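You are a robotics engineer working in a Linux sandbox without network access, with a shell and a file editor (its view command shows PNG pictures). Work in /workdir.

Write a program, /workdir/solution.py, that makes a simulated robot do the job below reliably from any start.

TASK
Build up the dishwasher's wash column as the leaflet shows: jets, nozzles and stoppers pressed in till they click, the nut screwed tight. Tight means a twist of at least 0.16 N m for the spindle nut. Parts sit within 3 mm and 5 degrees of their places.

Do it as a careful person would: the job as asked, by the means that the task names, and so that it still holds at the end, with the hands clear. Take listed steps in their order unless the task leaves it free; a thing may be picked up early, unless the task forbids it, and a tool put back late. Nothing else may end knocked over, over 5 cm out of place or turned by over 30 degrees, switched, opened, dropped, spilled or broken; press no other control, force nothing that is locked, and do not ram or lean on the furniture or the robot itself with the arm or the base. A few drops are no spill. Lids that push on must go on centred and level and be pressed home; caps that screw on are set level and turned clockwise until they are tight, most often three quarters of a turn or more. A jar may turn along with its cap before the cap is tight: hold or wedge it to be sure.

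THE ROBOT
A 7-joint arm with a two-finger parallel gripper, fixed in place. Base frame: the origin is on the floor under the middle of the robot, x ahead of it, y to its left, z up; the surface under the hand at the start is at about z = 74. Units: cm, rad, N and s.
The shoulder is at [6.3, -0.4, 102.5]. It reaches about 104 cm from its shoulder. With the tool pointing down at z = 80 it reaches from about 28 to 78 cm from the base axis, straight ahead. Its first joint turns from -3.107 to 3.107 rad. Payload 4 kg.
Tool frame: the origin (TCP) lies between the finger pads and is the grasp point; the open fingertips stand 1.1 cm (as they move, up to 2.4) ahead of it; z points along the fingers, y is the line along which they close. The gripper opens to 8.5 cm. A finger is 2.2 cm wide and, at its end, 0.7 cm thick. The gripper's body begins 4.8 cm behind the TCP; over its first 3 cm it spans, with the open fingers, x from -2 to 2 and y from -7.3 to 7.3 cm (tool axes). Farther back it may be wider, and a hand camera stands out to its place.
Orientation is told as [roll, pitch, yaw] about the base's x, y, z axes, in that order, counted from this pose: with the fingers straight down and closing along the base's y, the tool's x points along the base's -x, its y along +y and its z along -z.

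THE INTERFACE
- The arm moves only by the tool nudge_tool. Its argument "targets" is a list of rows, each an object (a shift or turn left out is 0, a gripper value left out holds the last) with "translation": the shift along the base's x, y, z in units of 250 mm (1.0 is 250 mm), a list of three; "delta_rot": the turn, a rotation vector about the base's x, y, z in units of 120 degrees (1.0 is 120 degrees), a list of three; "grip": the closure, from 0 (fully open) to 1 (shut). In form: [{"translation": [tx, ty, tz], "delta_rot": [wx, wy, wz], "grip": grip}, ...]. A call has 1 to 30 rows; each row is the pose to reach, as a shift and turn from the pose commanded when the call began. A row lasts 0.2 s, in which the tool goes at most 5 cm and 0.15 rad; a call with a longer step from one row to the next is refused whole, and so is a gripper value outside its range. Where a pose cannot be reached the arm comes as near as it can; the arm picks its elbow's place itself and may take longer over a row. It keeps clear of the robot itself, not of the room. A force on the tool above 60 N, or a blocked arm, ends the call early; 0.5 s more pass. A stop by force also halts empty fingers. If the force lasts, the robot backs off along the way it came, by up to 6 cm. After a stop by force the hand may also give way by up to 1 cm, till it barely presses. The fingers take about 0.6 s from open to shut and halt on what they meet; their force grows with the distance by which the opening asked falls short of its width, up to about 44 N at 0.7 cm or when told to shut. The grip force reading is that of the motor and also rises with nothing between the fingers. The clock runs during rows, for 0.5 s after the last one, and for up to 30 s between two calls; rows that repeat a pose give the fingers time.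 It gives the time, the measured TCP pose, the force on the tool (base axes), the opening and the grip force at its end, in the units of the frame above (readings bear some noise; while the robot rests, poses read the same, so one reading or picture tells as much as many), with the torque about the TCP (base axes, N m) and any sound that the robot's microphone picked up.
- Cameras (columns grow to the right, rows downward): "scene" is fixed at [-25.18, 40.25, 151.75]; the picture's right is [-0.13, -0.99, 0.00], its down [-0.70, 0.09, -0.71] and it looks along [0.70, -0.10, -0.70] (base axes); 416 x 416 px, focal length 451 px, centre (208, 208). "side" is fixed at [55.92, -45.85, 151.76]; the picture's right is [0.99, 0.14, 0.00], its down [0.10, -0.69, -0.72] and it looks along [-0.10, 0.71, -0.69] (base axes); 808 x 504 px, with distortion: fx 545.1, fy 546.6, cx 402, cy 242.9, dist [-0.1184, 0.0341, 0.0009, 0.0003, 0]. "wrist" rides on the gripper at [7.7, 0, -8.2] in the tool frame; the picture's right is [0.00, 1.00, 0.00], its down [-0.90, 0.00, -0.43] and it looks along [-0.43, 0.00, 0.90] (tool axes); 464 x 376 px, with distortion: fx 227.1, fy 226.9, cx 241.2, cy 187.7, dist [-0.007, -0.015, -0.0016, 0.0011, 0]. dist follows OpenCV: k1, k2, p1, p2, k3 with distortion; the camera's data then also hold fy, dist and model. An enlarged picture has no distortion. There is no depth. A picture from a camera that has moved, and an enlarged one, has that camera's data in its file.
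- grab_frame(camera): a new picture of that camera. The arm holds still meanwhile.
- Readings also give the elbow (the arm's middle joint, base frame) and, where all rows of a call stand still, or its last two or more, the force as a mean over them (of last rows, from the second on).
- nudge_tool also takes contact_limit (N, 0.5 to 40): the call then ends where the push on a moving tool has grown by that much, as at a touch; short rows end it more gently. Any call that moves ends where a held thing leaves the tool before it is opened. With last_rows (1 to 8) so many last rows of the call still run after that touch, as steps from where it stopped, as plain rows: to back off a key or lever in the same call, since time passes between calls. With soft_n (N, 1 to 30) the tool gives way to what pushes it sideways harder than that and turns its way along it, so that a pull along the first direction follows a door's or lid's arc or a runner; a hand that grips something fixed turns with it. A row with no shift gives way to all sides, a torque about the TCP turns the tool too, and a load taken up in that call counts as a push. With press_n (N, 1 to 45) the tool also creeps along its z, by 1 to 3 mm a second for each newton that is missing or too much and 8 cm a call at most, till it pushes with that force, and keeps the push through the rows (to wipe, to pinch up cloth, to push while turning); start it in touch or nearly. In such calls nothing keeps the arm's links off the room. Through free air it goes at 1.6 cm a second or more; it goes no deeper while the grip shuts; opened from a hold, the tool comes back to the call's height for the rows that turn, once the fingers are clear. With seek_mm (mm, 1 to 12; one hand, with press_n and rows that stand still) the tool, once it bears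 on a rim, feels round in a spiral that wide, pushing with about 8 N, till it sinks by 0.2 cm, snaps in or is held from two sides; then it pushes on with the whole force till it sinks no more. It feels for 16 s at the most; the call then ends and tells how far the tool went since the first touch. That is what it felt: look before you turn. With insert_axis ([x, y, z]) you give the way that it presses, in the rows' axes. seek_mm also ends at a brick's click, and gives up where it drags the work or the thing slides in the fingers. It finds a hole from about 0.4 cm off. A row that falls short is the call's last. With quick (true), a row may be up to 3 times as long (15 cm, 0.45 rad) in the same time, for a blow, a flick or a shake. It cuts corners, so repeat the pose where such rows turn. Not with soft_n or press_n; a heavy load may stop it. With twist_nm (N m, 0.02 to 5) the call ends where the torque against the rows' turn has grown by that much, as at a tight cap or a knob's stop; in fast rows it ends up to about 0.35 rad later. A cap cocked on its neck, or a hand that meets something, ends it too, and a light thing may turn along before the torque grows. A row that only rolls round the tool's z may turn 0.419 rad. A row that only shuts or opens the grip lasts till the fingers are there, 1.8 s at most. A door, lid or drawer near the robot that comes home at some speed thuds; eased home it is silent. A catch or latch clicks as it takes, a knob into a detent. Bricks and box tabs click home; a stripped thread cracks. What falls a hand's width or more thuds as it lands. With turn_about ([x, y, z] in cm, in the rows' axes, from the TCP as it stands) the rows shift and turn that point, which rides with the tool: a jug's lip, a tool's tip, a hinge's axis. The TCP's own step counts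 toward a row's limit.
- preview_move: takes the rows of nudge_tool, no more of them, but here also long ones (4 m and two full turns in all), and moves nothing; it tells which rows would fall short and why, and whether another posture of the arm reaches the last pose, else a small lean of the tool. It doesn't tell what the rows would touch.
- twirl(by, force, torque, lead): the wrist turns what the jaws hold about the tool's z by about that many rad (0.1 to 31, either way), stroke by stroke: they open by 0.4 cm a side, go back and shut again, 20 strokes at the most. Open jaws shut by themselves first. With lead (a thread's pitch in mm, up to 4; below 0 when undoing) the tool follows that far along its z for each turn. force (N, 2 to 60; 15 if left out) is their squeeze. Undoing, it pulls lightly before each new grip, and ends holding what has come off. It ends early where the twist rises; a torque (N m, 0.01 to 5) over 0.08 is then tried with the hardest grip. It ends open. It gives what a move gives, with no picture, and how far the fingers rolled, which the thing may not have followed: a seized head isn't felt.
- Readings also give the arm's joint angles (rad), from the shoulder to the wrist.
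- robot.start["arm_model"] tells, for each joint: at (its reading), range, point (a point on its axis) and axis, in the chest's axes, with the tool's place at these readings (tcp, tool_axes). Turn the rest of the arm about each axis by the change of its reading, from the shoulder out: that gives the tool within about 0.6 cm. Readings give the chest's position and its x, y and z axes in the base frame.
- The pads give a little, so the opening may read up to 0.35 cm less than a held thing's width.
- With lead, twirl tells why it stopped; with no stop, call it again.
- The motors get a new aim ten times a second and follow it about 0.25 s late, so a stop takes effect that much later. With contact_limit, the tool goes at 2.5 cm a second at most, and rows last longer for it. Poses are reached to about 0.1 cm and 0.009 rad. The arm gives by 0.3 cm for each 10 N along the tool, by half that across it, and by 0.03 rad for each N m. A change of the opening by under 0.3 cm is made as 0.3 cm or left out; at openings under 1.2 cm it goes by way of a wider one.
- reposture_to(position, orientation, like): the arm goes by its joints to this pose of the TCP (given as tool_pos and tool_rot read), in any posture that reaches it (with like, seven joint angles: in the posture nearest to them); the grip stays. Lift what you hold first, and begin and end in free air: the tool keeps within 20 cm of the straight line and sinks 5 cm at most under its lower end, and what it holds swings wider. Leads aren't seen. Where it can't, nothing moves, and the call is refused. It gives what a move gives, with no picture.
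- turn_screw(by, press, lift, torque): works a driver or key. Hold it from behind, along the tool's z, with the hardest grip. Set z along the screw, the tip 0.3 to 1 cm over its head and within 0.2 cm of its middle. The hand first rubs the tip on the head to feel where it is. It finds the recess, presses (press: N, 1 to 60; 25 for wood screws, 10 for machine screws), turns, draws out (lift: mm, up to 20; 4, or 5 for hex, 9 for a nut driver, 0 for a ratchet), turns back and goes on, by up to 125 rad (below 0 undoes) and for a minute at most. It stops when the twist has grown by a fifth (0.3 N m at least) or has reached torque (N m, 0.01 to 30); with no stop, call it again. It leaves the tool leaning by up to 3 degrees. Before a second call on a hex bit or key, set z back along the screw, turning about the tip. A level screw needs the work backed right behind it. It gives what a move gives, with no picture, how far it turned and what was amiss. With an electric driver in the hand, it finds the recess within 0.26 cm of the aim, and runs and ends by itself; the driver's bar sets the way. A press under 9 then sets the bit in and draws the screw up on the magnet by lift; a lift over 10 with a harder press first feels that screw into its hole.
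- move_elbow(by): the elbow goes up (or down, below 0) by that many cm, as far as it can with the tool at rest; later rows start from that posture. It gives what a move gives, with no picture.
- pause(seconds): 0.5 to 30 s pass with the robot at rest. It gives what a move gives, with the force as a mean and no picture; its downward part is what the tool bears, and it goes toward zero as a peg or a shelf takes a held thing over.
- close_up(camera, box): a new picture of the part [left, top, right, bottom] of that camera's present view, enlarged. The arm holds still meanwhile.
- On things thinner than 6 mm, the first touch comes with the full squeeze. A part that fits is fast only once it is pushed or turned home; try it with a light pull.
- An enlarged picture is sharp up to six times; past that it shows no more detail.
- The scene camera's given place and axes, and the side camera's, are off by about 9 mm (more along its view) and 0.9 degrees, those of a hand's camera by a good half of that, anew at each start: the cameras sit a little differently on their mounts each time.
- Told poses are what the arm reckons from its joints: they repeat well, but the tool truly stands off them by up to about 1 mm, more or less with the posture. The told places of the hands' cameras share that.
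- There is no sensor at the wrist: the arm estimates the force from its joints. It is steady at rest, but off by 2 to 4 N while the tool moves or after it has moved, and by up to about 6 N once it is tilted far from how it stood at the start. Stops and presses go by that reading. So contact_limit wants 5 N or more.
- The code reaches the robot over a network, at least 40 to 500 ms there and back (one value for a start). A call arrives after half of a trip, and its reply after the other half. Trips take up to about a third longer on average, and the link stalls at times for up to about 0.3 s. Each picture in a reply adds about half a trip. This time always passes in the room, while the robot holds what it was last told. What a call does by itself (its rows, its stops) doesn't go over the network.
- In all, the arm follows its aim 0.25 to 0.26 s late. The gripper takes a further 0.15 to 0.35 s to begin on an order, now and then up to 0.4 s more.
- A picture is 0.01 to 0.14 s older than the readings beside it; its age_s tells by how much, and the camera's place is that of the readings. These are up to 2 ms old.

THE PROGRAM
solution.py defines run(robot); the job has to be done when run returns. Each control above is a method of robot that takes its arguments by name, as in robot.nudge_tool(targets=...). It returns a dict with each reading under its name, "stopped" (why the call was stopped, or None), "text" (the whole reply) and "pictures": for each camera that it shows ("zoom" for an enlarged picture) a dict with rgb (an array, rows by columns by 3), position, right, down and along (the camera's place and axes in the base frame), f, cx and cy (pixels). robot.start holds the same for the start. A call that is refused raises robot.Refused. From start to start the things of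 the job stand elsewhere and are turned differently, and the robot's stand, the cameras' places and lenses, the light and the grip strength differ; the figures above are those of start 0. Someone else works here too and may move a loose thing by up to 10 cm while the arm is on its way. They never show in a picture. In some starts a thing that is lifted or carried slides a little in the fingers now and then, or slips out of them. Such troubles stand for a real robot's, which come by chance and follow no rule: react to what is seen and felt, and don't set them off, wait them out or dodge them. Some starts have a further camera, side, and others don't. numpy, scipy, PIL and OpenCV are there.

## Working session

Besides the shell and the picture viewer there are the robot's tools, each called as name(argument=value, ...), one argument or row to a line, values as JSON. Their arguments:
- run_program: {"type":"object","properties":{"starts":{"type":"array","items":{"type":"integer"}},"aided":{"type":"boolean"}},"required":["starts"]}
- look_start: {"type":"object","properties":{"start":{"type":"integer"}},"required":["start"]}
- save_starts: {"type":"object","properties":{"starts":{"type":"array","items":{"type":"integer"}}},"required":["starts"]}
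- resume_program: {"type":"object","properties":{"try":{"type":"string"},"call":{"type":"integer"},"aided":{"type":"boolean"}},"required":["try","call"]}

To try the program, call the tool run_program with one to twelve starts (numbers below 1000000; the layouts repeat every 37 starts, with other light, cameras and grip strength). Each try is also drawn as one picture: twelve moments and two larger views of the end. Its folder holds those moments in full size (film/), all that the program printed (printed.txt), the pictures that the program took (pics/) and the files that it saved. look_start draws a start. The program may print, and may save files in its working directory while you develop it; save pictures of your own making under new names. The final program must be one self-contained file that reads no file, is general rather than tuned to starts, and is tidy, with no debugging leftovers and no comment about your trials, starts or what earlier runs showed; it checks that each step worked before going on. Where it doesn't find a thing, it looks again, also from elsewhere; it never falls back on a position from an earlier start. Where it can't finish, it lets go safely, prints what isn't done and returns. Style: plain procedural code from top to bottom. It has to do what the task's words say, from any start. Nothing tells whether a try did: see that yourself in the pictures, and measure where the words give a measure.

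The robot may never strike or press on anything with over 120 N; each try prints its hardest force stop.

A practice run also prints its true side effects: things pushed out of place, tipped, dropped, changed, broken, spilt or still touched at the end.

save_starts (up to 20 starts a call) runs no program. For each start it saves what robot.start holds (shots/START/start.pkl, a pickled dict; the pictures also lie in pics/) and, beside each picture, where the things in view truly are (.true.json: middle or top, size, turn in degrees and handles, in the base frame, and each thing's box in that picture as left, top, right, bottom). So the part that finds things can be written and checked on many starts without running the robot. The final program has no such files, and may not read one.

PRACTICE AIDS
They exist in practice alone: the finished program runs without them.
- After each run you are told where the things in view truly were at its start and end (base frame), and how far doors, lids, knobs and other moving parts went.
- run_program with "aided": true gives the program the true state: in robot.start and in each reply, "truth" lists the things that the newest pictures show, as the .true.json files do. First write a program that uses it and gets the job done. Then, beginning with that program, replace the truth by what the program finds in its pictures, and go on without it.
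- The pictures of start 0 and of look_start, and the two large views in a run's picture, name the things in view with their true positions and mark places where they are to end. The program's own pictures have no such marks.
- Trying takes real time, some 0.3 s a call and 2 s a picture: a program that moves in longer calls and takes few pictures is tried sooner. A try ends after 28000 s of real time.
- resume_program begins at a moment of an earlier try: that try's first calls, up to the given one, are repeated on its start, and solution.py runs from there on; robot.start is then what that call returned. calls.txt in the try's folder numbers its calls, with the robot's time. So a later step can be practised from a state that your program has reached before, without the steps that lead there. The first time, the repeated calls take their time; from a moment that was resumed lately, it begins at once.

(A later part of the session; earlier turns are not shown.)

View /workdir/m.png

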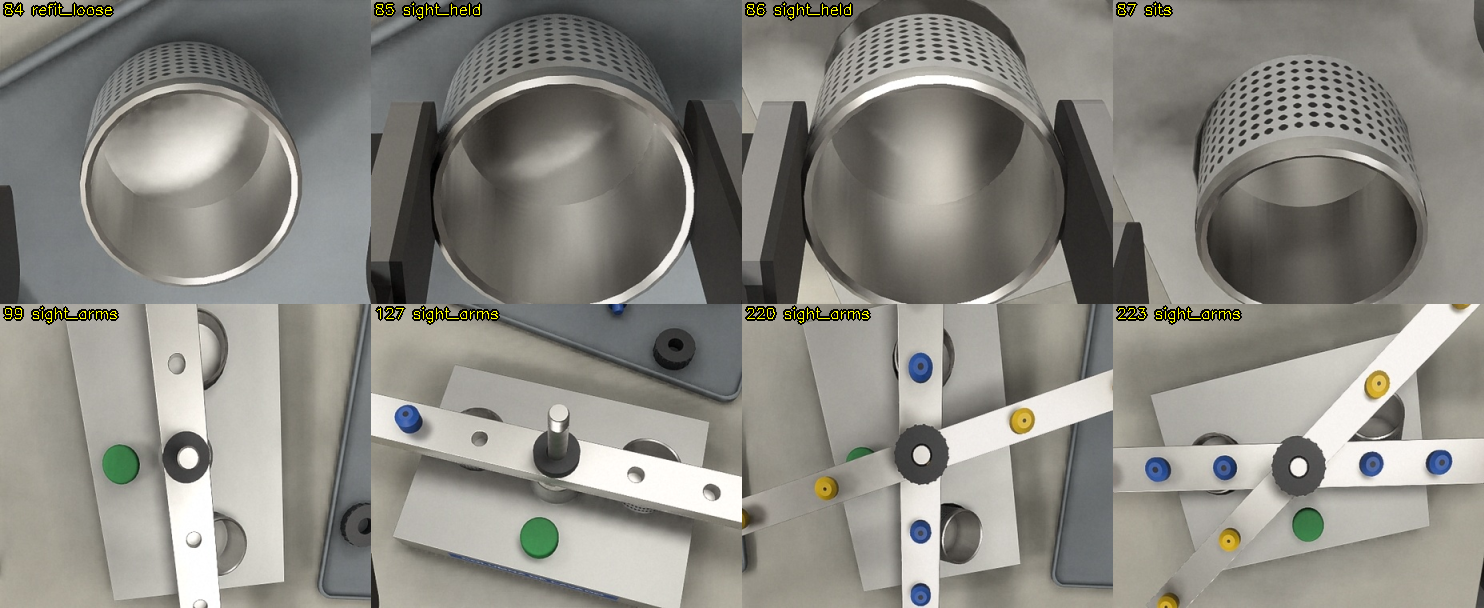

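```bash
cd /workdir/dev; wc -l [a-y]_*.py; cat a_head.py; cat k_work.py
```

```text
   68 a_head.py
   99 b_geom.py
  139 c_pic.py
  170 d_hand.py
   36 e_cal.py
   72 f_look.py
  161 g_room.py
   92 h_find.py
  221 i_survey.py
  262 j_grasp.py
  475 k_work.py
   81 m_run.py
 1876 total
"""Builds up the dishwasher's wash column in the order of the leaflet.

Lengths are in cm, angles in rad, forces in N. A pose is a position and a rotation matrix. The
hand's attitude is told by its heading (where the side with the camera points) and its lean about
the closing line (above 0 the camera is on the upper side).
"""
import cv2
import numpy as np
from scipy.optimize import least_squares
from scipy.spatial.transform import Rotation

UP = np.array([0.0, 0.0, 1.0])

# Turned parts as (radius, height) outlines. Height 0 is the face that a part is seated on.
PROFILE = {
    'jet': [(0, -0.8), (0.36, -0.8), (0.45, -0.68), (0.45, 0), (0.8, 0), (0.8, 1.1), (0.48, 1.4), (0.2, 1.4), (0, 1.4)],
    'nozzle': [(0, -0.8), (0.22, -0.8), (0.32, -0.68), (0.32, 0), (0.7, 0), (0.7, 1.1), (0.42, 1.4), (0.1, 1.4), (0, 1.4)],
    'stopper': [(0, -0.8), (0.48, -0.8), (0.6, -0.68), (0.6, 0), (1.0, 0), (1.0, 1.0), (0, 1.25)],
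    'bung': [(0, -2.2), (0.88, -2.2), (1.0, -2.08), (1.0, 0), (1.3, 0), (1.3, 1.25), (1.15, 1.4), (0, 1.4)],
    'ring': [(0.65, 0), (1.6, 0), (1.6, 0.8), (0.65, 0.8)],
    'bush': [(0.65, 0), (1.2, 0), (1.2, 1.6), (0.65, 1.6)],
    'nut': [(0.62, 0), (1.6, 0), (1.6, 1.5), (0.62, 1.5)],
    'cup': [(0, 0), (2.15, 0), (2.15, 3.4), (1.95, 3.4), (1.95, 0.2), (0, 0.2)],
}
COLOURED, TWO_SIDED = ('jet', 'nozzle', 'stopper', 'bung'), ('ring', 'bush', 'nut')
# The parts that are pressed in: their arm, and their holes' distances from its hub.
PLUGS = {'stopper': ('wash arm', [14.4]), 'jet': ('wash arm', [5.2, 10.0]), 'nozzle': ('rinse arm', [6.5, 13.0])}
# How a part is held: its radius there, the stretch of its height that the pads touch, the height that they
# should stay above, and how far over its seat it may be let go.
HOLD = {'jet': (0.8, 0, 1.1, 0.05, 0.4), 'nozzle': (0.7, 0, 1.1, 0.05, 0.4), 'stopper': (1.0, 0, 1.0, 0.05, 0.4),
        'bung': (1.3, 0, 1.25, -0.2, 1.0), 'cup': (2.15, 2.3, 3.4, 1.9, 0.9), 'ring': (1.6, 0, 0.8, -0.2, 3.2), 'bush': (1.2, 0, 1.6, 0, 2.5),
        'nut': (1.6, 0, 1.5, 0.2, 0.0), 'wash arm': (1.5, -1.6, 0, -1.6, 2.5), 'rinse arm': (1.15, -1.2, 0.4, -1.2, 2.5)}
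# A part that is let go at more than this tilt falls back on its head.
TIPS_BACK = 2.0
# Spray arms, from the middle of the upper face. rock is how far they tilt freely on the spindle, give how much further
# for each N cm, and holes are (distance from the hub, radius).
ARM = {
    'wash arm': dict(length=32.0, width=3.0, depth=1.6, hub=(1.5, 1.0), rock=0.05, give=0.00006, holes=[(5.2, 0.52), (10.0, 0.52), (14.4, 0.67)]),
    'rinse arm': dict(length=29.0, width=2.2, depth=1.2, hub=(1.15, 0.8), rock=0.067, give=0.00016, holes=[(6.5, 0.38), (13.0, 0.38)]),
}
# The column, from the middle of its block's upper face.
BLOCK = (20.0, 14.0, 3.0)
CUP_WELLS, CUP_WELL_RADIUS = [(6.2, 1.2), (-6.2, 1.2)], 2.275
BUNG_WELL, BUNG_WELL_RADIUS = (0.0, -4.7), 1.075
WELL_DEPTH, BOSS_HEIGHT, SPINDLE_HEIGHT = 2.2, 2.0, 11.35
THICKNESS = {'ring': 0.8, 'wash arm': 2.6, 'bush': 1.6, 'rinse arm': 2.0}

# The trays, from the middle of the floor: the rack's middle and length, its holes, and the side of the arm's two rests.
TRAY = {
    'wash tray': dict(rack=(0.0, 27.8), holes=[(-12.5, 0.5), (-7.5, 0.5), (-2.5, 0.5), (2.5, 0.5), (7.5, 0.65), (12.5, 0.65)], rests=7.0),
    'rinse tray': dict(rack=(-5.0, 17.8), holes=[(-12.5, 0.36), (-7.5, 0.36), (-2.5, 0.36), (2.5, 0.36)], rests=-7.0),
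}
TRAY_SIZE, TRAY_FLOOR, RIM = (34.0, 22.0), 0.4, 0.4
# How many there are of each part, in the order in which they are looked for.
COUNT = {'wash arm': 1, 'rinse arm': 1, 'jet': 4, 'stopper': 2, 'bung': 1, 'ring': 2, 'bush': 1, 'nozzle': 4, 'cup': 2, 'nut': 1}

LEAFLET = ['bung', 'cup', 'cup', 'ring', 'wash arm'] + ['stopper'] * 2 + ['jet'] * 4 + ['bush', 'rinse arm'] + ['nozzle'] * 4 + ['ring', 'nut']
NUT_TWIST, NUT_PITCH = 0.35, 1.75

state = {}


class Setback(Exception):
    """A move went wrong, and the step has to be taken up anew."""


class Unfinished(Exception):
    """The job cannot be carried on."""


# ---------------------------------------------------------------- looking after things

def screened_by(things, pos, rot):
    """A test for fit: which points of a thing at this pose lie under or behind these parts."""
    def hidden(view, points):
        rays, found = unit(points @ rot.T + pos - view['pos']), np.zeros(len(points), bool)
        for thing in things:
            if thing['kind'] in ARM:
                arm = ARM[thing['kind']]
                for z in thing['pos'][2] - [0, arm['depth']]:
                    local = (view['pos'] + rays * (z - view['pos'][2]) / rays[:, 2:] - thing['pos']) @ thing['rot']
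                    found |= (np.abs(local[:, :2]) < [arm['length'] / 2 + 0.1, arm['width'] / 2 + 0.1]).all(1)
            else:
                found |= np.linalg.norm(np.cross(rays, centre_of(thing) - view['pos']), axis=1) < HOLD[thing['kind']][0] + 0.45
        return found

    return hidden


def carried():
    """The held part in the base frame."""
    held = state['held']
    return dict(held, pos=state['pos'] + state['rot'] @ held['pos'], rot=state['rot'] @ held['rot'])


def plugs_seen(arm, view, yaw):
    """How many of an arm's plugs a view shows where they would be at this yaw."""
    spots = [(plug['kind'], project(view, arm['pos'] + turned(yaw * UP) @ plug['spot'] + 0.8 * UP)) for plug in riders(arm)]
    return sum(colour_mask(sample(view['smooth'], pixel[None, None]), kind).item() for kind, pixel in spots if in_picture(view, pixel))


def refit_arm(arm, view, yaws):
    """A mounted arm's pose as a view shows it, tried from these yaws, and the share of its outline that is seen."""
    covers = [thing for thing in state['things'] if thing.get('mounted') and thing['pos'][2] > arm['pos'][2] - 0.1 and thing is not arm]
    now, trials = bearing(arm['rot'][:, 0]), []
    for yaw in yaws:
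        turn_arm_model(arm, yaw)
        hidden = screened_by(covers + ([carried()] if state['held'] else []), arm['pos'], arm['rot'])
        trials.append(fit([view], arm['kind'], arm['pos'], arm['rot'], [0.06, 0.06, 0.03, 0.004, 0.004, 0.1], (8, 5, 3, 2, 2), hidden=hidden))
    turn_arm_model(arm, now)
    return max(trials, key=lambda trial: trial[2] + 0.15 * plugs_seen(arm, view, bearing(trial[1][:, 0])))


def turn_to(arm, yaw):
    """The least turn that lays an arm along this yaw."""
    return wrap(2 * (yaw - bearing(arm['rot'][:, 0]))) / 2


def sight_arms():
    """Looks at the mounted arms from above and notes how they are turned. Only its plugs can tell an arm's ends apart."""
    arms = mounted('rinse arm') + mounted('wash arm')
    view = look_at(arms[0]['pos'], 24)
    if not view:
        raise Setback('the arms cannot be looked at')
    for arm in arms:
        edges, turns = outline(arm['kind'], None), np.radians(np.arange(-180, 180))
        yaws = bearing(arm['rot'][:, 0]) + turns
        scores = np.tile([best_shift(view, placed(edges, arm['pos'], turned(yaw * UP)), 2)[1] for yaw in yaws[:180]], 2)
        scores += [0.1 * plugs_seen(arm, view, yaw) - 0.003 * abs(turn) for yaw, turn in zip(yaws, turns)]
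        tops = [index for index in np.argsort(-scores) if scores[index] == scores.take(range(index - 2, index + 3), mode='wrap').max()]
        _, rot, share = refit_arm(arm, view, yaws[tops[:6]])
        if share < 0.3 and arm is arms[0]:
            raise Setback(f'the {arm["kind"]} is not seen on the spindle')
        yaw = bearing(arm['rot'][:, 0]) + turn_to(arm, bearing((rot if share > 0.3 else arms[0]['rot'])[:, 0]))
        turn_arm_model(arm, yaw + np.pi * (plugs_seen(arm, view, yaw + np.pi) > plugs_seen(arm, view, yaw) + 0.6))


def swing(arm, yaw):
    """Turns a mounted arm to a yaw, with one of its ends between the fingers."""
    sight_arms()
    path, width = swing_path(arm, yaw), ARM[arm['kind']]['width']
    if not path:
        raise Setback(f'the {arm["kind"]} cannot be turned')
    pos, rot = path[0]
    travel(pos + 4 * UP, rot, width + 1.6)
    expect(move(pos, step=0.5, contact_limit=8))
    set_width(width + 0.15)
    expect(follow(path[1:]))
    settle(*path[-1])
    set_width(width + 1.6)
    shift(4 * UP)
    turn_arm_model(arm, yaw)
    sight_arms()


def align_arms():
    """Turns the mounted arms to lie along and across the base. Returns whether they do."""
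    arms = mounted('wash arm') + mounted('rinse arm')
    for _ in range(12):
        sight_arms()
        crooked = [arm for arm in arms if abs(turn_to(arm, proper_yaw(arm['kind']))) > 0.011]
        if not crooked:
            return True
        arm, other = crooked[0], arms[crooked[0] is arms[0]]
        turn = turn_to(arm, proper_yaw(arm['kind']))
        aside = turn_to(other, bearing(arm['rot'][:, 0]) + np.clip(turn / 2, -0.4, 0.4) + np.pi / 2)
        options = [(arm, turn), (arm, turn - np.copysign(np.pi, turn))] + [(other, aside)] * int(abs(aside) > 0.1) + [(arm, turn / 2), (arm, turn / 4)]
        for which, angle in options:
            if swing_path(which, bearing(which['rot'][:, 0]) + angle):
                swing(which, bearing(which['rot'][:, 0]) + angle)
                break
    return False


def lose(part):
    """Notes that a part is no longer where it was thought to be."""
    state['things'] = others(part)
    state['last seen'].append((part['kind'], centre_of(part)))


def search(kind):
    """Looks for missing parts: round the places where they were last seen and, if none is at hand, all over the table."""
    while state['last seen']:
        lost, place = state['last seen'].pop()
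        count, place = missing(lost), np.r_[place[:2], min(place[2], state['table'] + 1) if apart(place, state['column']['pos']) > 12 else place[2]]
        for span in (14, 30):
            view = look_at(place, span) if missing(lost) == count else None
            for fallen in (False, True):
                if view and missing(lost) == count:
                    find_in([view], lost, fallen, tries=2)
        found = examine(lost, place, 0.0, []) if missing(lost) == count and lost not in ARM else None
        state['things'] += [found] if found else []
    for radius, spread in ((58, 1.04), (44, 1.3), (52, 1.43)):
        if not loose(kind):
            views = survey(azimuth(state['column']['pos']), spread, radius)
            for fallen in (False, True):
                find_in(views, kind, fallen, tries=4)
    if not loose(kind):
        raise Unfinished(f'no {kind} is to be found')


# ---------------------------------------------------------------- taking and laying down

def at_height(part, height, view):
    """The part, slid along the view's line of sight till its centre is at this height. One picture tells distance poorly."""
    sight = centre_of(part) - view['pos']
    return dict(part, pos=part['pos'] + sight * (height - centre_of(part)[2]) / sight[2])


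def refit_loose(part, reach):
    """A part as a picture from here shows it near its known place, or None if it doesn't lie there like that."""
    kind, view = part['kind'], picture_of(centre_of(part), 18 if part['kind'] in ARM else 8)
    offset = match(view, kind, part['pos'], part['rot'], reach)[0]
    pos, rot, share = fit([view], kind, part['pos'], part['rot'], [reach, reach, 0.2, 0.01, 0.01, 0.1], (7, 5, 3, 2, 2), shifts=[offset])
    return at_height(dict(part, pos=pos, rot=rot), centre_of(part)[2], view) if share > 0.45 else None


def sight_held():
    """The held part as a picture shows it in the base frame, the share of its outline that is seen, and the picture.

    A slight turn in the fingers is believed only where the outline is clear.
    """
    part = carried()
    kind, view = part['kind'], picture_of(centre_of(part), 12 if part['kind'] in ARM else 3.5 + 1.5 * HOLD[part['kind']][0])
    part = dict(part, pos=state['pos'] + state['rot'] @ (state['as seen'] or state['held'])['pos'], rot=carried()['rot'])
    for turn in (0.1, 0.002):
        near, far = (fit([view], kind, part['pos'], part['rot'], [0.3, 0.05, 0.3, 0.002, turn, 0.002], (7, 5, 3, 2, 2), state['rot'], shifts)
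                     for shifts in (None, [match(view, kind, part['pos'], part['rot'], 1.2)[0]]))
        pos, rot, share = far if far[2] > near[2] + 0.05 else near
        if share > 0.7 or np.linalg.norm(turn_between(part['rot'], rot)) > 0.12:
            break
    return dict(part, pos=pos, rot=rot), share, view


def in_fingers(part):
    return in_hand(part, state['pos'], state['rot'], part['width'])


def touch_down(grip, pos):
    """Lowers the open fingers till they touch the ground. Returns by how much that is higher than was thought."""
    ground = pos[2] + grip['floor'] - grip['pos'][2] + (tip_reach(grip['opening']) - tip_reach(grip['held']['width'])) * abs(grip['rot'][2, 2])
    expect(move(np.r_[pos[:2], ground + 0.4], step=0.5, contact_limit=8))
    touched = shift(-0.75 * UP, step=0.08, contact_limit=5)['stopped']
    if state['pos'][2] > ground + 0.28:
        raise Setback('a finger met something')
    return state['pos'][2] - ground if touched else 0.0


def take(grip):
    """Picks a part up. It is looked at once more from just above, and again when the fingers have shut."""
    part, rot, width = grip['part'], grip['rot'], grip['held']['width']
    part.update(tried=part.get('tried', []) + [rot], parked=part.get('parked') and not part.get('tried'))
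    travel(grip['pos'] + 3.5 * UP, rot, grip['opening'])
    seen = refit_loose(part, 1.0)
    if not seen:
        lose(part)
        raise Setback(f'the {part["kind"]} is not where it was')
    moved, turn = centre_of(seen) - centre_of(part), turn_between(part['rot'], seen['rot'])[2]
    part.update(seen)
    if np.linalg.norm(moved) > 0.4 or abs(turn) > 0.1:
        part['tried'].pop()
        raise Setback(f'the {part["kind"]} has moved')
    pos = centre_of(part) + turned(turn * UP) @ (grip['pos'] + moved - centre_of(part))
    rot = turned(turn * UP) @ rot
    settle(pos + 3 * UP, rot)
    if grip['pos'][2] - grip['floor'] < 0.12:
        rise = touch_down(grip, pos) * UP
        pos, part['pos'] = pos + rise, part['pos'] + rise
    else:
        expect(move(pos, step=0.5, contact_limit=8))
    settle(pos, rot)
    set_width(0)
    if not (width - 0.45 if grip['for_seat'] else 0.5 * width) < state['width'] < width + 0.4:
        set_width(grip['opening'])
        lose(part)
        raise Setback(f'the fingers missed the {part["kind"]}')
    state['things'], state['held'] = others(part), in_hand(part, state['pos'], state['rot'], state['width'] + 0.1)
    if grip['for_seat']:
        seen, _, view = sight_held()
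        state['held'], state['as seen'] = in_fingers(at_height(seen, centre_of(part)[2], view)), in_fingers(seen)
    expect(shift(3 * UP, step=1.5))


def check_width():
    if state['width'] < state['held']['width'] - 0.5:
        raise Setback(f'the {state["held"]["kind"]} has left the fingers')


def check_hold():
    """Makes sure by a picture that the held part sits in the fingers as before; if it does not, notes how it sits now."""
    seen, share, _ = sight_held()
    now, before = in_fingers(seen), state['as seen']
    slide, sight = centre_of(now) - centre_of(before), unit(centre_of(before) - CAMERA)
    if np.linalg.norm(slide - 0.7 * (slide @ sight) * sight) > 0.1 or abs(upright_lean(now) - upright_lean(before)) > 0.08:
        state['held'] = dict(now, pos=now['pos'] + centre_of(state['held']) - centre_of(before))
        state['as seen'] = now if share > 0.3 else None
        raise Setback(f'the {now["kind"]} has slid in the fingers')


def let_go(rise=3.5):
    """Opens the fingers a little and lifts them. Returns the part as it was let go."""
    part = carried()
    set_width(part['width'] + 0.9)
    state['held'] = state['as seen'] = None
    shift(rise * UP, step=2)
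    return dict(kind=part['kind'], pos=part['pos'], rot=part['rot'])


def park():
    """Lays the held part down on a clear place, and looks at how it has come to rest."""
    way = parking(state['held'], parking_places(), room_map(state['things'], 0.8))
    if not way:
        raise Unfinished(f'there is no place to lay the {state["held"]["kind"]} down')
    travel(way['pos'] + 2 * UP, way['rot'])
    shift(-2.5 * UP, step=0.2, contact_limit=5)
    shift(0.1 * UP)
    part = let_go()
    found = examine(part['kind'], centre_of(part), bearing(part['rot'][:, 0]), [])
    if found:
        state['things'].append(dict(found, parked=True))
    else:
        lose(part)


# ---------------------------------------------------------------- mounting

def mouth(seat):
    """How far over its seat a part begins to go in."""
    kind = seat['kind']
    if on_spindle(kind):
        return state['column']['pos'][2] + SPINDLE_HEIGHT - seat['pos'][2] + (ARM[kind]['depth'] if kind in ARM else 0)
    return -PROFILE[kind][0][1] if kind in PLUGS else WELL_DEPTH


def sight_hole(seat):
    """Where a hole of a mounted arm is, seen in a picture from here, so that the errors of hand and camera drop out."""
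    arm = seat['mounted']
    turns = np.array([0, -0.15, 0.15, -0.3, 0.3, -0.5, 0.5, -0.75, 0.75, -1.0, 1.0]) / abs(seat['spot'][0])
    pos, rot, share = refit_arm(arm, picture_of(seat['pos'], 13), bearing(arm['rot'][:, 0]) + turns)
    if share < 0.6:
        sight_arms()
        raise Setback(f'the {arm["kind"]} has turned')
    turn_arm_model(arm, bearing(rot[:, 0]))
    seat['pos'] = arm['pos'] + arm['rot'] @ seat['spot']
    return pos + rot @ seat['spot']


def feel_in(way):
    """Lowers the held part into its well or onto the spindle, and feels round where it meets a rim or the spindle's shoulder.

    Returns the hand's position with the part on its seat, or None if it has not gone in.
    """
    seat, rot, kind = way['seat'], way['rot'], way['seat']['kind']
    over = seat['pos'] - rot @ state['held']['pos'] + (mouth(seat) + 1.5) * UP
    enough = mouth(seat) - 0.18 if kind == 'nut' else min(way['short'] + 1.5, mouth(seat) - 0.8)
    travel(over, rot)
    for ahead, aside in ((0, 0), (0, 0), (0.35, 0), (-0.35, 0), (0, 0.35), (0, -0.35)):
        check_hold()
        pos = seat['pos'] - rot @ state['held']['pos'] + ahead * flat(heading_of(rot)) + aside * rot[:, 1]
        settle(pos + (mouth(seat) + 0.5) * UP, rot)
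        if not shift(-min(1.5, mouth(seat)) * UP, step=0.2, contact_limit=7)['stopped']:
            move(pos + (way['short'] or -0.6) * UP, step=0.5, contact_limit=7)
        for spiral in (3, 2):
            if state['pos'][2] > pos[2] + enough:
                act('nudge_tool', targets=[{}] * 2, press_n=8, seek_mm=spiral, insert_axis=[0, 0, -1])
        check_width()
        if state['pos'][2] < pos[2] + max(enough, mouth(seat) - 0.8):
            return pos
        move(np.r_[state['pos'][:2], over[2]], rot)
    return None


def bear_on(seat, offsets):
    """Moves the hand by these offsets while it pushes on an arm. Returns how high it would stand if the arm did not give."""
    pos, rot = state['aim']
    expect(follow([(pos + offset, rot) for offset in offsets]))
    state['aim'] = pos + offsets[-1], rot
    return state['pos'][2] + ARM[seat['mounted']['kind']]['give'] * seat['spot'][0] ** 2 * state['reply']['force'][2]


def slide_in(way):
    """Sets the held plug down short of its hole, and draws it along the arm till it drops in.

    The push keeps the arm from spinning away. Returns the hand's position with the plug on its seat, or None.
    """
    seat, rot = way['seat'], way['rot']
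    over = seat['pos'] - rot @ state['held']['pos'] + (mouth(seat) + 1.5) * UP
    travel(over, rot)
    for aside in (0, 0, 0.15, -0.15, 0.3, -0.3):
        check_hold()
        pos = sight_hole(seat) - rot @ state['held']['pos']
        outward = unit(seat['mounted']['rot'] @ seat['spot'])
        start = pos - 0.5 * outward + aside * np.cross(UP, outward)
        settle(start + (mouth(seat) + 0.5) * UP, rot)
        if move(start + (mouth(seat) - sag(seat) - 0.7) * UP, step=0.2, contact_limit=6)['stopped']:
            before, past = bear_on(seat, [-0.12 * UP, -0.25 * UP]), (pos - state['pos']) @ outward
            draw = [(past + 0.45) * share * outward for share in np.arange(1, 8) / 7]
            after = bear_on(seat, draw + [(past + back) * outward - depth * UP for back, depth in ((0.45, 0.1), (0.4, 0.2), (0.25, 0.25), (0.1, 0.25))])
            check_width()
            if 'snap' in state['heard'] or after < before - 0.15:
                return pos
        shift(1.5 * UP, step=0.3)
        move(np.r_[state['pos'][:2], over[2]], rot)
    return None


def press():
    """Pushes straight down, harder and harder, till a plug clicks home. Returns whether it did."""
    pos, rot = state['aim']
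    for depth in np.arange(0.8, 3.7, 0.35):
        if 'snap' in state['heard'] or state['reply']['force'][2] > 36 or move(pos - depth * UP, rot, step=0.2)['stopped']:
            break
        state['aim'] = pos - depth * UP, rot
    return 'snap' in state['heard']


def sits(seat, reach=0.3, slant=0.09):
    """Whether a picture from here, or else one from above, shows a part upright on this seat."""
    def sunk(_, points):
        return seat['pos'][2] + points[:, 2] < state['column']['pos'][2]

    kind = seat['kind']
    for look in (picture_of, look_at):
        view = look(centre_of(seat), 20 if kind in ARM else 8)
        for shifts in (None, [match(view, kind, seat['pos'], seat['rot'], 0.4)[0]]) if view else []:
            pos, rot, share = fit([view], kind, seat['pos'], seat['rot'], [0.08, 0.08, 0.3, 0.05, 0.05, 0.05], (9, 7, 5, 3, 2), shifts=shifts, hidden=sunk)
            if share > 0.35 and np.linalg.norm(pos - seat['pos']) < reach and rot[2, 2] > np.cos(slant):
                return True
    return False


def press_with_fingertips(plug):
    """Presses a plug home that was left standing in its hole."""
    sight_arms()
    offset, rot = pressing(plug)
    travel(plug['pos'] + offset + 2 * UP, rot, 0)
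    top = sight_hole(plug) + offset
    if not sits(plug, 0.7, 0.3):
        lose(plug)
        return
    travel(top + UP, rot, 0)
    settle(top + UP, rot)
    shift(-2.7 * UP, step=0.2, contact_limit=7)
    plug['standing'] = not press()
    move(top + 0.3 * UP, rot, step=0.3)
    shift(3 * UP)


def tighten(seat):
    """Screws the nut down till the twist has risen twice running. The hand starts with the nut between its fingers."""
    level, rises = state['held']['pos'][2], 0
    state['held'] = state['as seen'] = None
    for _ in range(14):
        stopped = act('twirl', by=2 * np.pi, force=25, torque=NUT_TWIST, lead=NUT_PITCH)['stopped']
        rises = rises + 1 if stopped and 'torque' in stopped else 0
        if rises == 2:
            break
        settle(np.r_[seat['pos'][:2], max(state['pos'][2], seat['pos'][2] + level)], attitude(heading_of(state['rot'])))
    set_width(5)
    shift(4 * UP)
    return rises == 2 and sits(seat)


def put_on_seat(way):
    """Mounts the held part, and notes it as mounted once that is checked."""
    seat, kind = way['seat'], way['seat']['kind']
    state['heard'] = ''
    pos = slide_in(way) if kind in PLUGS else feel_in(way)
    if pos is None:
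        park()
        return
    if kind == 'nut':
        done = tighten(seat)
    elif kind in PLUGS:
        seat['standing'], done = not press(), True
        move(pos + way['short'] * UP, way['rot'], step=0.25)
        let_go()
    else:
        shift(0.1 * UP)
        let_go()
        done = sits(seat)
    if done:
        state['things'].append(seat)
    else:
        lose(seat)
    if done and kind in ARM:
        sight_arms()


def regain():
    """After a setback: notes whether the part is still held, and lifts the hand clear."""
    if state['held'] and state['width'] < state['held']['width'] - 0.5:
        lose(carried())
        state['held'] = state['as seen'] = None
    shift(3 * UP, step=1.5)
    if state.pop('fell short', False):
        straighten_arm()


def trim_clutter(part):
    """Narrows the things round a part a little on the map, on which they stand wider than they are."""
    room, near = state['room'], np.zeros(state['room']['size'], np.uint8)
    cv2.circle(near, np.int32(cells_of(room, centre_of(part))).tolist(), int(8 / room['cell']), 1, cv2.FILLED)
    state['clutter'] = np.where(near, cv2.erode(state['clutter'], disc(room, room['cell'])), state['clutter'])


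def fetch(kind):
    """Takes a part of this kind, or first swings an arm out of the way of that."""
    search(kind)
    for _ in range(4):
        grip, arm, yaw = plan(kind)
        if grip:
            break
        trim_clutter(loose(kind)[0])
    else:
        raise Unfinished(f'the {kind} lies where the hand cannot take it')
    if arm:
        swing(arm, yaw)
    else:
        take(grip)


def mount(kind):
    """Finds a part of this kind, and keeps at it till it is mounted."""
    count, setbacks = len(mounted(kind)), 0
    for _ in range(30):
        standing = [plug for plug in mounted(kind) if plug.get('standing')]
        try:
            if standing:
                press_with_fingertips(standing[0])
            elif len(mounted(kind)) > count:
                return
            elif not state['held']:
                setbacks = 0
                fetch(kind)
            elif state['as seen'] and setbacks < 3 and (way := seating(state['held'], seat_maps(kind))):
                put_on_seat(way)
            else:
                park()
        except Setback:
            setbacks += 1
            regain()
    raise Unfinished(f'the {kind} could not be mounted')
```

```bash
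cd /workdir/dev; cat j_grasp.py; cat m_run.py
```

```text
# ---------------------------------------------------------------- planning

def mounted(kind):
    return [thing for thing in state['things'] if thing['kind'] == kind and thing.get('mounted')]


def loose(kind):
    return [thing for thing in state['things'] if thing['kind'] == kind and not thing.get('mounted')]


def on_spindle(kind):
    return kind in (*TWO_SIDED, *ARM)


def proper_yaw(kind):
    return bearing(state['column']['rot'][:, 0]) + (np.pi / 2 if kind == 'rinse arm' else 0)


def seats(kind):
    """The free places for a part of this kind, each told as the part would be once it is mounted there."""
    base = mounted(PLUGS[kind][0])[0] if kind in PLUGS else state['column']
    if kind in PLUGS:
        spots = [(side * x, 0, 0) for x in PLUGS[kind][1] for side in (-1, 1)]
    elif on_spindle(kind):
        stack = sum(len(mounted(other)) * thickness for other, thickness in THICKNESS.items())
        spots = [(0, 0, BOSS_HEIGHT + stack + (ARM[kind]['depth'] if kind in ARM else 0))]
    else:
        spots = [(*BUNG_WELL, 0)] if kind == 'bung' else [(*well, -WELL_DEPTH) for well in CUP_WELLS]
    places = [dict(kind=kind, pos=base['pos'] + base['rot'] @ spot, rot=turned(proper_yaw(kind) * UP), mounted=base, spot=np.array(spot, float)) for spot in spots]
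    return [place for place in places if all(np.linalg.norm(place['pos'] - other['pos']) > 1 for other in mounted(kind))]


def riders(arm):
    return [thing for thing in state['things'] if thing.get('mounted') is arm]


def turn_arm_model(arm, yaw):
    """Notes that a mounted arm, with what is pressed into it, stands at this yaw."""
    arm['rot'] = turned(yaw * UP)
    for plug in riders(arm):
        plug['pos'] = arm['pos'] + arm['rot'] @ plug['spot']


def contacts(part, for_seat):
    """Ways for the pads to meet a part: the hand's heading, the width between them, and the points at which they touch."""
    kind, axis = part['kind'], part['rot'][:, 2]
    radius, low, high = HOLD[kind][:3]
    line = part['pos'] + np.outer(np.linspace(low, high, 7)[1:-1], axis)
    if kind in ARM:
        return [(bearing(side * part['rot'][:, 0]), 2 * radius, line + x * part['rot'][:, 0]) for side in (-1, 1) for x in (0, -3.5, 3.5, -7, 7)]
    if abs(axis[2]) > 0.98:
        return [(heading, 2 * radius, line) for heading in np.arange(24) * np.pi / 12]
    ways, corners = [(bearing(side * axis), 2 * radius, line) for side in (-1, 1)], np.vstack(solids_of(part))
    for heading in [] if for_seat else bearing(axis) + np.arange(48) * np.pi / 24:
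        across = corners @ flat(heading + np.pi / 2)
        ends = np.array([corners[across < across.min() + 0.03].mean(0), corners[across > across.max() - 0.03].mean(0)])
        if abs(np.sin(heading - bearing(axis))) > 0.1 and np.ptp(across) > 0.88 * np.linalg.norm(ends[1] - ends[0]):
            ways.append((heading, np.ptp(across), ends))
    return ways


def in_hand(part, pos, rot, width):
    """The part in the frame of a hand at this pose. The pads set it straight if it lies nearly square to them."""
    held = dict(kind=part['kind'], pos=(part['pos'] - pos) @ rot, rot=rot.T @ part['rot'], width=width)
    if abs(held['rot'][1, 2]) < 0.21:
        centre, axis, across = centre_of(held) * [1, 0, 1], unit(held['rot'][:, 2] * [1, 0, 1]), np.array([0.0, 1.0, 0.0])
        held['rot'] = np.stack([np.cross(across, axis), across, axis], 1)
        held['pos'] = held['pos'] + centre - centre_of(held)
    return held


def upright_lean(held):
    """The hand's lean at which the held part stands upright."""
    return np.arctan2(held['rot'][0, 2], -held['rot'][2, 2])


def finger_points(width, opening, lean):
    return np.vstack([underside(width, lean)[0], underside(opening, lean)[0]])


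def effort(pos, rot):
    return max(strain(pos, rot), strain(pos + 6 * UP, rot))


def grips(part, for_seat):
    """Ways to take a part, best first. With for_seat, the pads leave free the end that goes into its seat."""
    kind, things, grid = part['kind'], others(part), window(centre_of(part), 12 if part['kind'] in ARM else 8, 0.05)
    fine, coarse = height_map(grid, things), room_map(things, 0.8)
    maps = [(gap, cv2.dilate(fine, disc(grid, margin)), cost) for gap, margin, cost in ((0.7, 0.35, 0), (0.4, 0.2, 0.15), (0.22, 0.1, 0.4))]
    slides, lifts, found = np.arange(-12, 13) * 0.1, np.arange(40) * 0.1, []
    for heading, width, line in contacts(part, for_seat):
        tip = tip_reach(width)
        for lean in np.radians([-30, -20, -15, -10, -5, 0, 10, 20, 30, 45, 60] if len(line) > 2 else [-15, 0, 20, 40]):
            rot = attitude(heading, lean)
            start = line.mean(0) - tip * rot[:, 2]
            held, load = in_hand(part, start, rot, width), effort(start, rot)
            if load >= 1 or for_seat and not can_stand(held):
                continue
            doubt = sum(np.linalg.norm(turn_between(rot, tried)) < 0.3 for tried in part.get('tried', []))
            body = 0.5 - headroom(state['room'], coarse, underside(width + 1.4, lean)[1] @ rot.T + start)
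            corners = lattice([-PAD_HALF_WIDTH, PAD_HALF_WIDTH], [0], [tip - 3.75, tip]) @ rot.T
            for gap, heights, cost in maps:
                starts = start + np.outer(slides, flat(heading))
                floor = -headroom(grid, heights, finger_points(width, width + 2 * gap, lean) @ rot.T + starts[:, None])
                poses = starts[:, None] + (np.maximum(floor + 0.05, body)[:, None] + lifts)[..., None] * UP
                x, _, z = np.moveaxis((line - poses[:, :, None]) @ rot, -1, 0)
                depth = np.clip(np.minimum(tip - z, PAD_HALF_WIDTH - np.abs(x)), -0.1, 0.7)
                depth = depth.mean(-1) if len(line) > 2 else 0.5 * depth.min(-1) + 0.2 * depth.max(-1)
                costs = np.interp(depth, [0.07, 0.08, 0.15, 0.35, 0.7], [99, 3, 1.6, 0.5, 0]) + 0.15 * np.abs(x.mean(-1)) + 0.03 * np.abs(tip - 1.1 - z.mean(-1))
                if for_seat:
                    spare = ((poses[:, :, None] + corners - part['pos']) @ part['rot'][:, 2]).min(-1) - HOLD[kind][3]
                    costs += np.interp(spare, [-0.41, -0.4, -0.01, 0, 0.15], [99, 1.1, 0.8, 0.25, 0]) + 99 * (kind == 'nut') * (np.abs(x.mean(-1)) > 0.05)
                best = np.unravel_index(costs.argmin(), costs.shape)
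                if costs[best] < 9:
                    found.append(dict(part=part, pos=poses[best], rot=rot, opening=width + 2 * gap, held=in_hand(part, poses[best], rot, width),
                                      floor=starts[best[0], 2] + floor[best[0]],
                                      cost=costs[best] + cost + 0.8 * doubt + 0.6 * load ** 2 + 0.5 * abs(lean) + 0.1 * apart(line.mean(0), centre_of(part))))
    return sorted(found, key=lambda grip: grip['cost'])


def can_stand(held):
    """Whether the hand can lean so that the held part stands upright; for the nut it must not lean at all."""
    lean = upright_lean(held)
    return abs(held['rot'][1, 2]) < 0.1 and (abs(lean) < 0.06 if held['kind'] == 'nut' else -0.75 < lean < 1.55)


def seat_maps(kind):
    """The free seats for a kind, each with the height maps that the fingers and the rest of the hand have to clear there."""
    things = [thing for thing in state['things'] if not (on_spindle(kind) and thing['kind'] == 'spindle')]
    coarse, found = room_map(things, 0.6), []
    for seat in seats(kind):
        grid = window(seat['pos'], 12 if kind in ARM else 8, 0.1)
        found.append((seat, grid, cv2.dilate(height_map(grid, things), disc(grid, 0.2)), coarse))
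    return found


def sag(seat):
    """How far a seat sinks under a push, since the arms rock on the spindle."""
    return ARM[PLUGS[seat['kind']][0]]['rock'] * abs(seat['spot'][0]) if seat['kind'] in PLUGS else 0.0


def seating(held, maps):
    """The best way to put the held part on a free seat, or None. It tells the hand's attitude, and how far short of the seat it has to stop."""
    kind, lean, found = held['kind'], upright_lean(held), []
    fingers, body = finger_points(held['width'], held['width'] + 0.8, lean), underside(held['width'] + 0.8, lean)[1]
    for seat, grid, fine, coarse in maps if can_stand(held) else []:
        for heading in proper_yaw(kind) + np.arange(0, 2 * np.pi, np.pi if kind in ARM else np.pi / 18):
            rot = attitude(heading, lean)
            pos = seat['pos'] - rot @ held['pos']
            load = max(effort(pos, rot), strain(pos + (10 if on_spindle(kind) else 3) * UP, rot))
            if load >= 1:
                continue
            room = headroom(state['room'], coarse, body @ rot.T + pos) - sag(seat) - 0.2
            short = max(0, -room, -headroom(grid, fine, fingers @ rot.T + pos))
            if on_spindle(kind) and abs(held['pos'][0]) < 3:
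                short = max(short, state['column']['pos'][2] + SPINDLE_HEIGHT - pos[2] - 4.4 * np.cos(lean))
            if short <= HOLD[kind][4] and not (kind in PLUGS and room < 0):
                turn = abs(wrap(heading - azimuth(pos)))
                found.append(dict(seat=seat, rot=rot, short=short, cost=0.8 * load ** 2 + 0.1 * short + 0.15 * max(0, 2 - room) + 0.05 * turn))
    return min(found, key=lambda way: way['cost'], default=None)


def pressing(plug):
    """The hand's place, told from the plug's, and its attitude for pressing on a plug with the shut fingertips."""
    heights, top, found = room_map(state['things'], 0.6), max(z for _, z in PROFILE[plug['kind']]) * UP, []
    for lean in (0, -0.2, 0.2, 0.4, 0.6):
        for heading in np.arange(18) * np.pi / 9:
            rot = attitude(heading, lean)
            offset = top - rot @ [-np.sign(lean), 0, tip_reach(0)]
            room = headroom(state['room'], heights, underside(0, lean)[1] @ rot.T + plug['pos'] + offset) - sag(plug)
            load = effort(plug['pos'] + offset, rot)
            found.append((load ** 2 + 2 * abs(lean) + 9 * (load >= 1 or room < 0.2), offset, rot))
    return min(found, key=lambda way: way[0])[1:]


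def parking_places():
    """Clear places on the trays' floors, the handiest first."""
    room, level = state['room'], state['table'] + TRAY_FLOOR
    clear = cv2.distanceTransform(np.uint8(np.abs(room_map(state['things'], 0) - level) < 0.1), cv2.DIST_L2, 5) * room['cell']
    y, x = np.indices(room['size']) * room['cell'] + (room['corner'] - SHOULDER[:2])[::-1, None, None]
    score = np.where(clear > 2, np.minimum(clear, 4.2) + 10 - np.maximum(np.abs(np.hypot(x, y) - 52), 8) / 6 + 0.01 * clear, 0).astype(np.float32)
    return [place for place, _ in peaks(score, room, level, 0, 3)][:4]


def parking(held, places, heights):
    """The best way to lay the held part down so that it can be taken better: upright, or else a plug on its side."""
    kind, found = held['kind'], []
    corners = np.vstack(solids_of(held))
    for lean in np.r_[np.radians([-25, -10, 0, 15, 30, 45, 60]), np.clip(upright_lean(held), -0.45, 1.05)]:
        fingers, body = finger_points(held['width'], held['width'] + 1.0, lean), underside(held['width'] + 1.0, lean)[1]
        for place in places:
            for heading in azimuth(place) + np.arange(-5, 6) * 0.5:
                rot = attitude(heading, lean)
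                pos = place - rot @ centre_of(held)
                pos[2] = place[2] - (corners @ rot[2]).min()
                drop = max(0, place[2] - pos[2] - (fingers @ rot[2]).min(), 0.5 - headroom(state['room'], heights, body @ rot.T + pos))
                axis, load = rot @ held['rot'][:, 2], effort(pos, rot)
                tilt = np.arccos(np.clip(abs(axis[2]) if kind in TWO_SIDED else axis[2], -1, 1))
                lying = abs(tilt - np.pi / 2) + (tilt > TIPS_BACK) + 0.3 * max(0, abs(wrap(bearing(axis) - azimuth(place))) - 0.8)
                miss = min(4 * tilt + 0.1, lying) if kind in COLOURED else min(tilt, lying + 1)
                if load < 1 and drop < 0.8:
                    found.append(dict(pos=pos + drop * UP, rot=rot, cost=2 * miss + drop + 0.6 * load ** 2 + 0.3 * abs(lean)
                                      + 0.01 * apart(place, state['pos']) + 0.02 * max(0, apart(place, SHOULDER) - 58)))
    return min(found, key=lambda way: way['cost'], default=None)


def swing_path(arm, yaw):
    """The hand's poses for turning a mounted arm to this yaw by one of its ends, or None if it cannot be done."""
    now, kind, found = bearing(arm['rot'][:, 0]), arm['kind'], []
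    heights, width = room_map(others(arm, *riders(arm)), 0.8), ARM[kind]['width']
    hand = np.vstack(underside(width + 1.6, 0))
    angles = np.linspace(now, now + wrap(yaw - now), int(abs(wrap(yaw - now)) / 0.06) + 2)
    if any(headroom(state['room'], state['clutter'], arm['pos'] + np.outer([-17, -13, 13, 17], flat(angle))) < 2.5 for angle in angles):
        return None
    for end in (0, np.pi):
        for facing in (0, np.pi):
            path = [(arm['pos'] + (ARM[kind]['length'] / 2 - 4) * flat(angle + end) + (tip_reach(width) - 0.8 * ARM[kind]['depth']) * UP,
                     attitude(angle + end + facing)) for angle in angles]
            load = max(effort(*pose) for pose in path)
            if load < 1 and all(headroom(state['room'], heights, hand @ rot.T + pos) > 0.3 for pos, rot in path):
                found.append((load, path))
    return min(found, key=lambda way: way[0], default=(0, None))[1]


def best_grip(parts, for_seat, dearest):
    """The best grip on one of these parts, either to mount it or to lay it down elsewhere; None if there is none."""
    options = sorted((grip for part in parts for grip in grips(part, for_seat) if grip['cost'] < dearest), key=lambda grip: grip['cost'])
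    best, least = None, np.inf
    if options:
        maps, places, heights = seat_maps(parts[0]['kind']), parking_places(), room_map(state['things'], 0.8)
        leans = [round(lean_of(grip['rot']), 2) for grip in options]
        varied = [grip for index, grip in enumerate(options) if index < 20 or leans[:index].count(leans[index]) < 5]
        for grip in options[:60] if for_seat else varied:
            way = grip['cost'] < least - 0.3 and (seating(grip['held'], maps) if for_seat else parking(grip['held'], places, heights))
            if way and grip['cost'] + way['cost'] < least:
                best, least = dict(grip, way=way, for_seat=for_seat), grip['cost'] + way['cost']
    return best


def plan(kind):
    """How to go on with a kind of part: a grip, and the arm that has to be swung first, if any, with its new yaw.

    A sure grip that leads to the seat comes first, then laying a part down where it is better to take, then any grip.
    """
    arms = [arm for name in ARM for arm in mounted(name)][::-1]
    awkward = [part for part in loose(kind) if not part.get('parked') and kind not in ARM]
    for parts, for_seat, dearest in ((loose(kind), True, 1.45), (awkward, False, 2.0), (loose(kind), True, 9), (loose(kind), False, 9)):
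        grip = best_grip(parts, for_seat, dearest)
        if grip:
            return grip, None, None
        for turn in np.radians([30, -30, 60, -60, 90, -90]) if parts else []:
            for arm in arms:
                now = bearing(arm['rot'][:, 0])
                if swing_path(arm, now + turn):
                    turn_arm_model(arm, now + turn)
                    grip = best_grip(parts, for_seat, dearest)
                    turn_arm_model(arm, now)
                    if grip:
                        return grip, arm, now + turn
    return None, None, None


# ---------------------------------------------------------------- the job

def get_bearings():
    """Finds the column, calibrates the hand's camera on it, and finds the trays and the parts."""
    scene = act('grab_frame', camera='scene')['pictures']['scene']
    middle = scene['position'] + scene['along'] * (state['table'] - scene['position'][2]) / scene['along'][2]
    note_lens(act('grab_frame', camera='wrist')['pictures']['wrist'])
    if abs(state['reply']['joint angles'][2]) > 0.3:
        straighten_arm()
    move(np.r_[state['pos'][:2], max(state['pos'][2], state['table'] + 36)])
    edges = outline('column', None)
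    for radius in (58, 48, 53):
        views = survey(azimuth(middle), 1.04, radius)
        finds = spot(views, window(middle, 44, 0.4), edges[edges[:, 2] == 0], state['table'] + BLOCK[2], np.radians(np.arange(0, 360, 4)), 0.35, 5)
        column = finds and dict(kind='column', pos=finds[0][1], rot=turned(finds[0][2] * UP))
        if column:
            trios = [stereo_views(azimuth(column['pos']) + turn) for turn in (-0.6, 0, 0.6)]
            if calibrate(column, views):
                break
    else:
        raise Unfinished('the base is not to be found')
    state.update(column=column, things=[column, dict(column, kind='spindle')])
    views = [corrected(view, state['camera error']) for view in views]
    points = np.vstack([stereo_points([corrected(view, state['camera error']) for view in trio]) for trio in trios])
    for kind in TRAY:
        tray = find_tray(views, kind)
        state['things'] += [tray] if tray else []
    map_clutter(points)
    for kind in COUNT:
        find_in(views, kind)
        map_clutter(points)


def persist(step):
    """Does a step, and takes it up anew after a setback."""
    for _ in range(3):
        try:
            return step()
        except Setback as setback:
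            trouble = setback
            regain()
    raise Unfinished(str(trouble))


def build():
    persist(get_bearings)
    for kind in LEAFLET:
        mount(kind)
    if not persist(align_arms):
        raise Unfinished('the arms are not in line with the base')


def withdraw():
    """Lays down what the hand holds, and lifts it clear."""
    if state['held']:
        try:
            persist(park)
        except Unfinished:
            shift(-30 * UP, step=0.4, contact_limit=7)
            let_go()
    move(np.r_[state['pos'][:2], max(state['pos'][2], state['table'] + 25)], contact_limit=15)


def prepare(robot):
    state.update({'robot': robot, 'offsets': [np.zeros(3)], 'camera error': np.zeros(6), 'heard': '', 'table': 74.0,
                  'room': window(SHOULDER, 110, 0.4), 'things': [], 'last seen': [], 'held': None, 'as seen': None})
    state['clutter'] = np.full(state['room']['size'], state['table'] + 20, np.float32)
    take_readings(robot.start)


def run(robot):
    prepare(robot)
    try:
        build()
        print('The wash column is built up.')
    except (Unfinished, Setback) as trouble:
        left = {kind: COUNT[kind] - sum(not part.get('standing') for part in mounted(kind)) for kind in LEAFLET}
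        print(f'Not done: {trouble}. Still to be mounted:', ', '.join(f'{count} x {kind}' for kind, count in left.items() if count) or 'nothing')
    withdraw()
```

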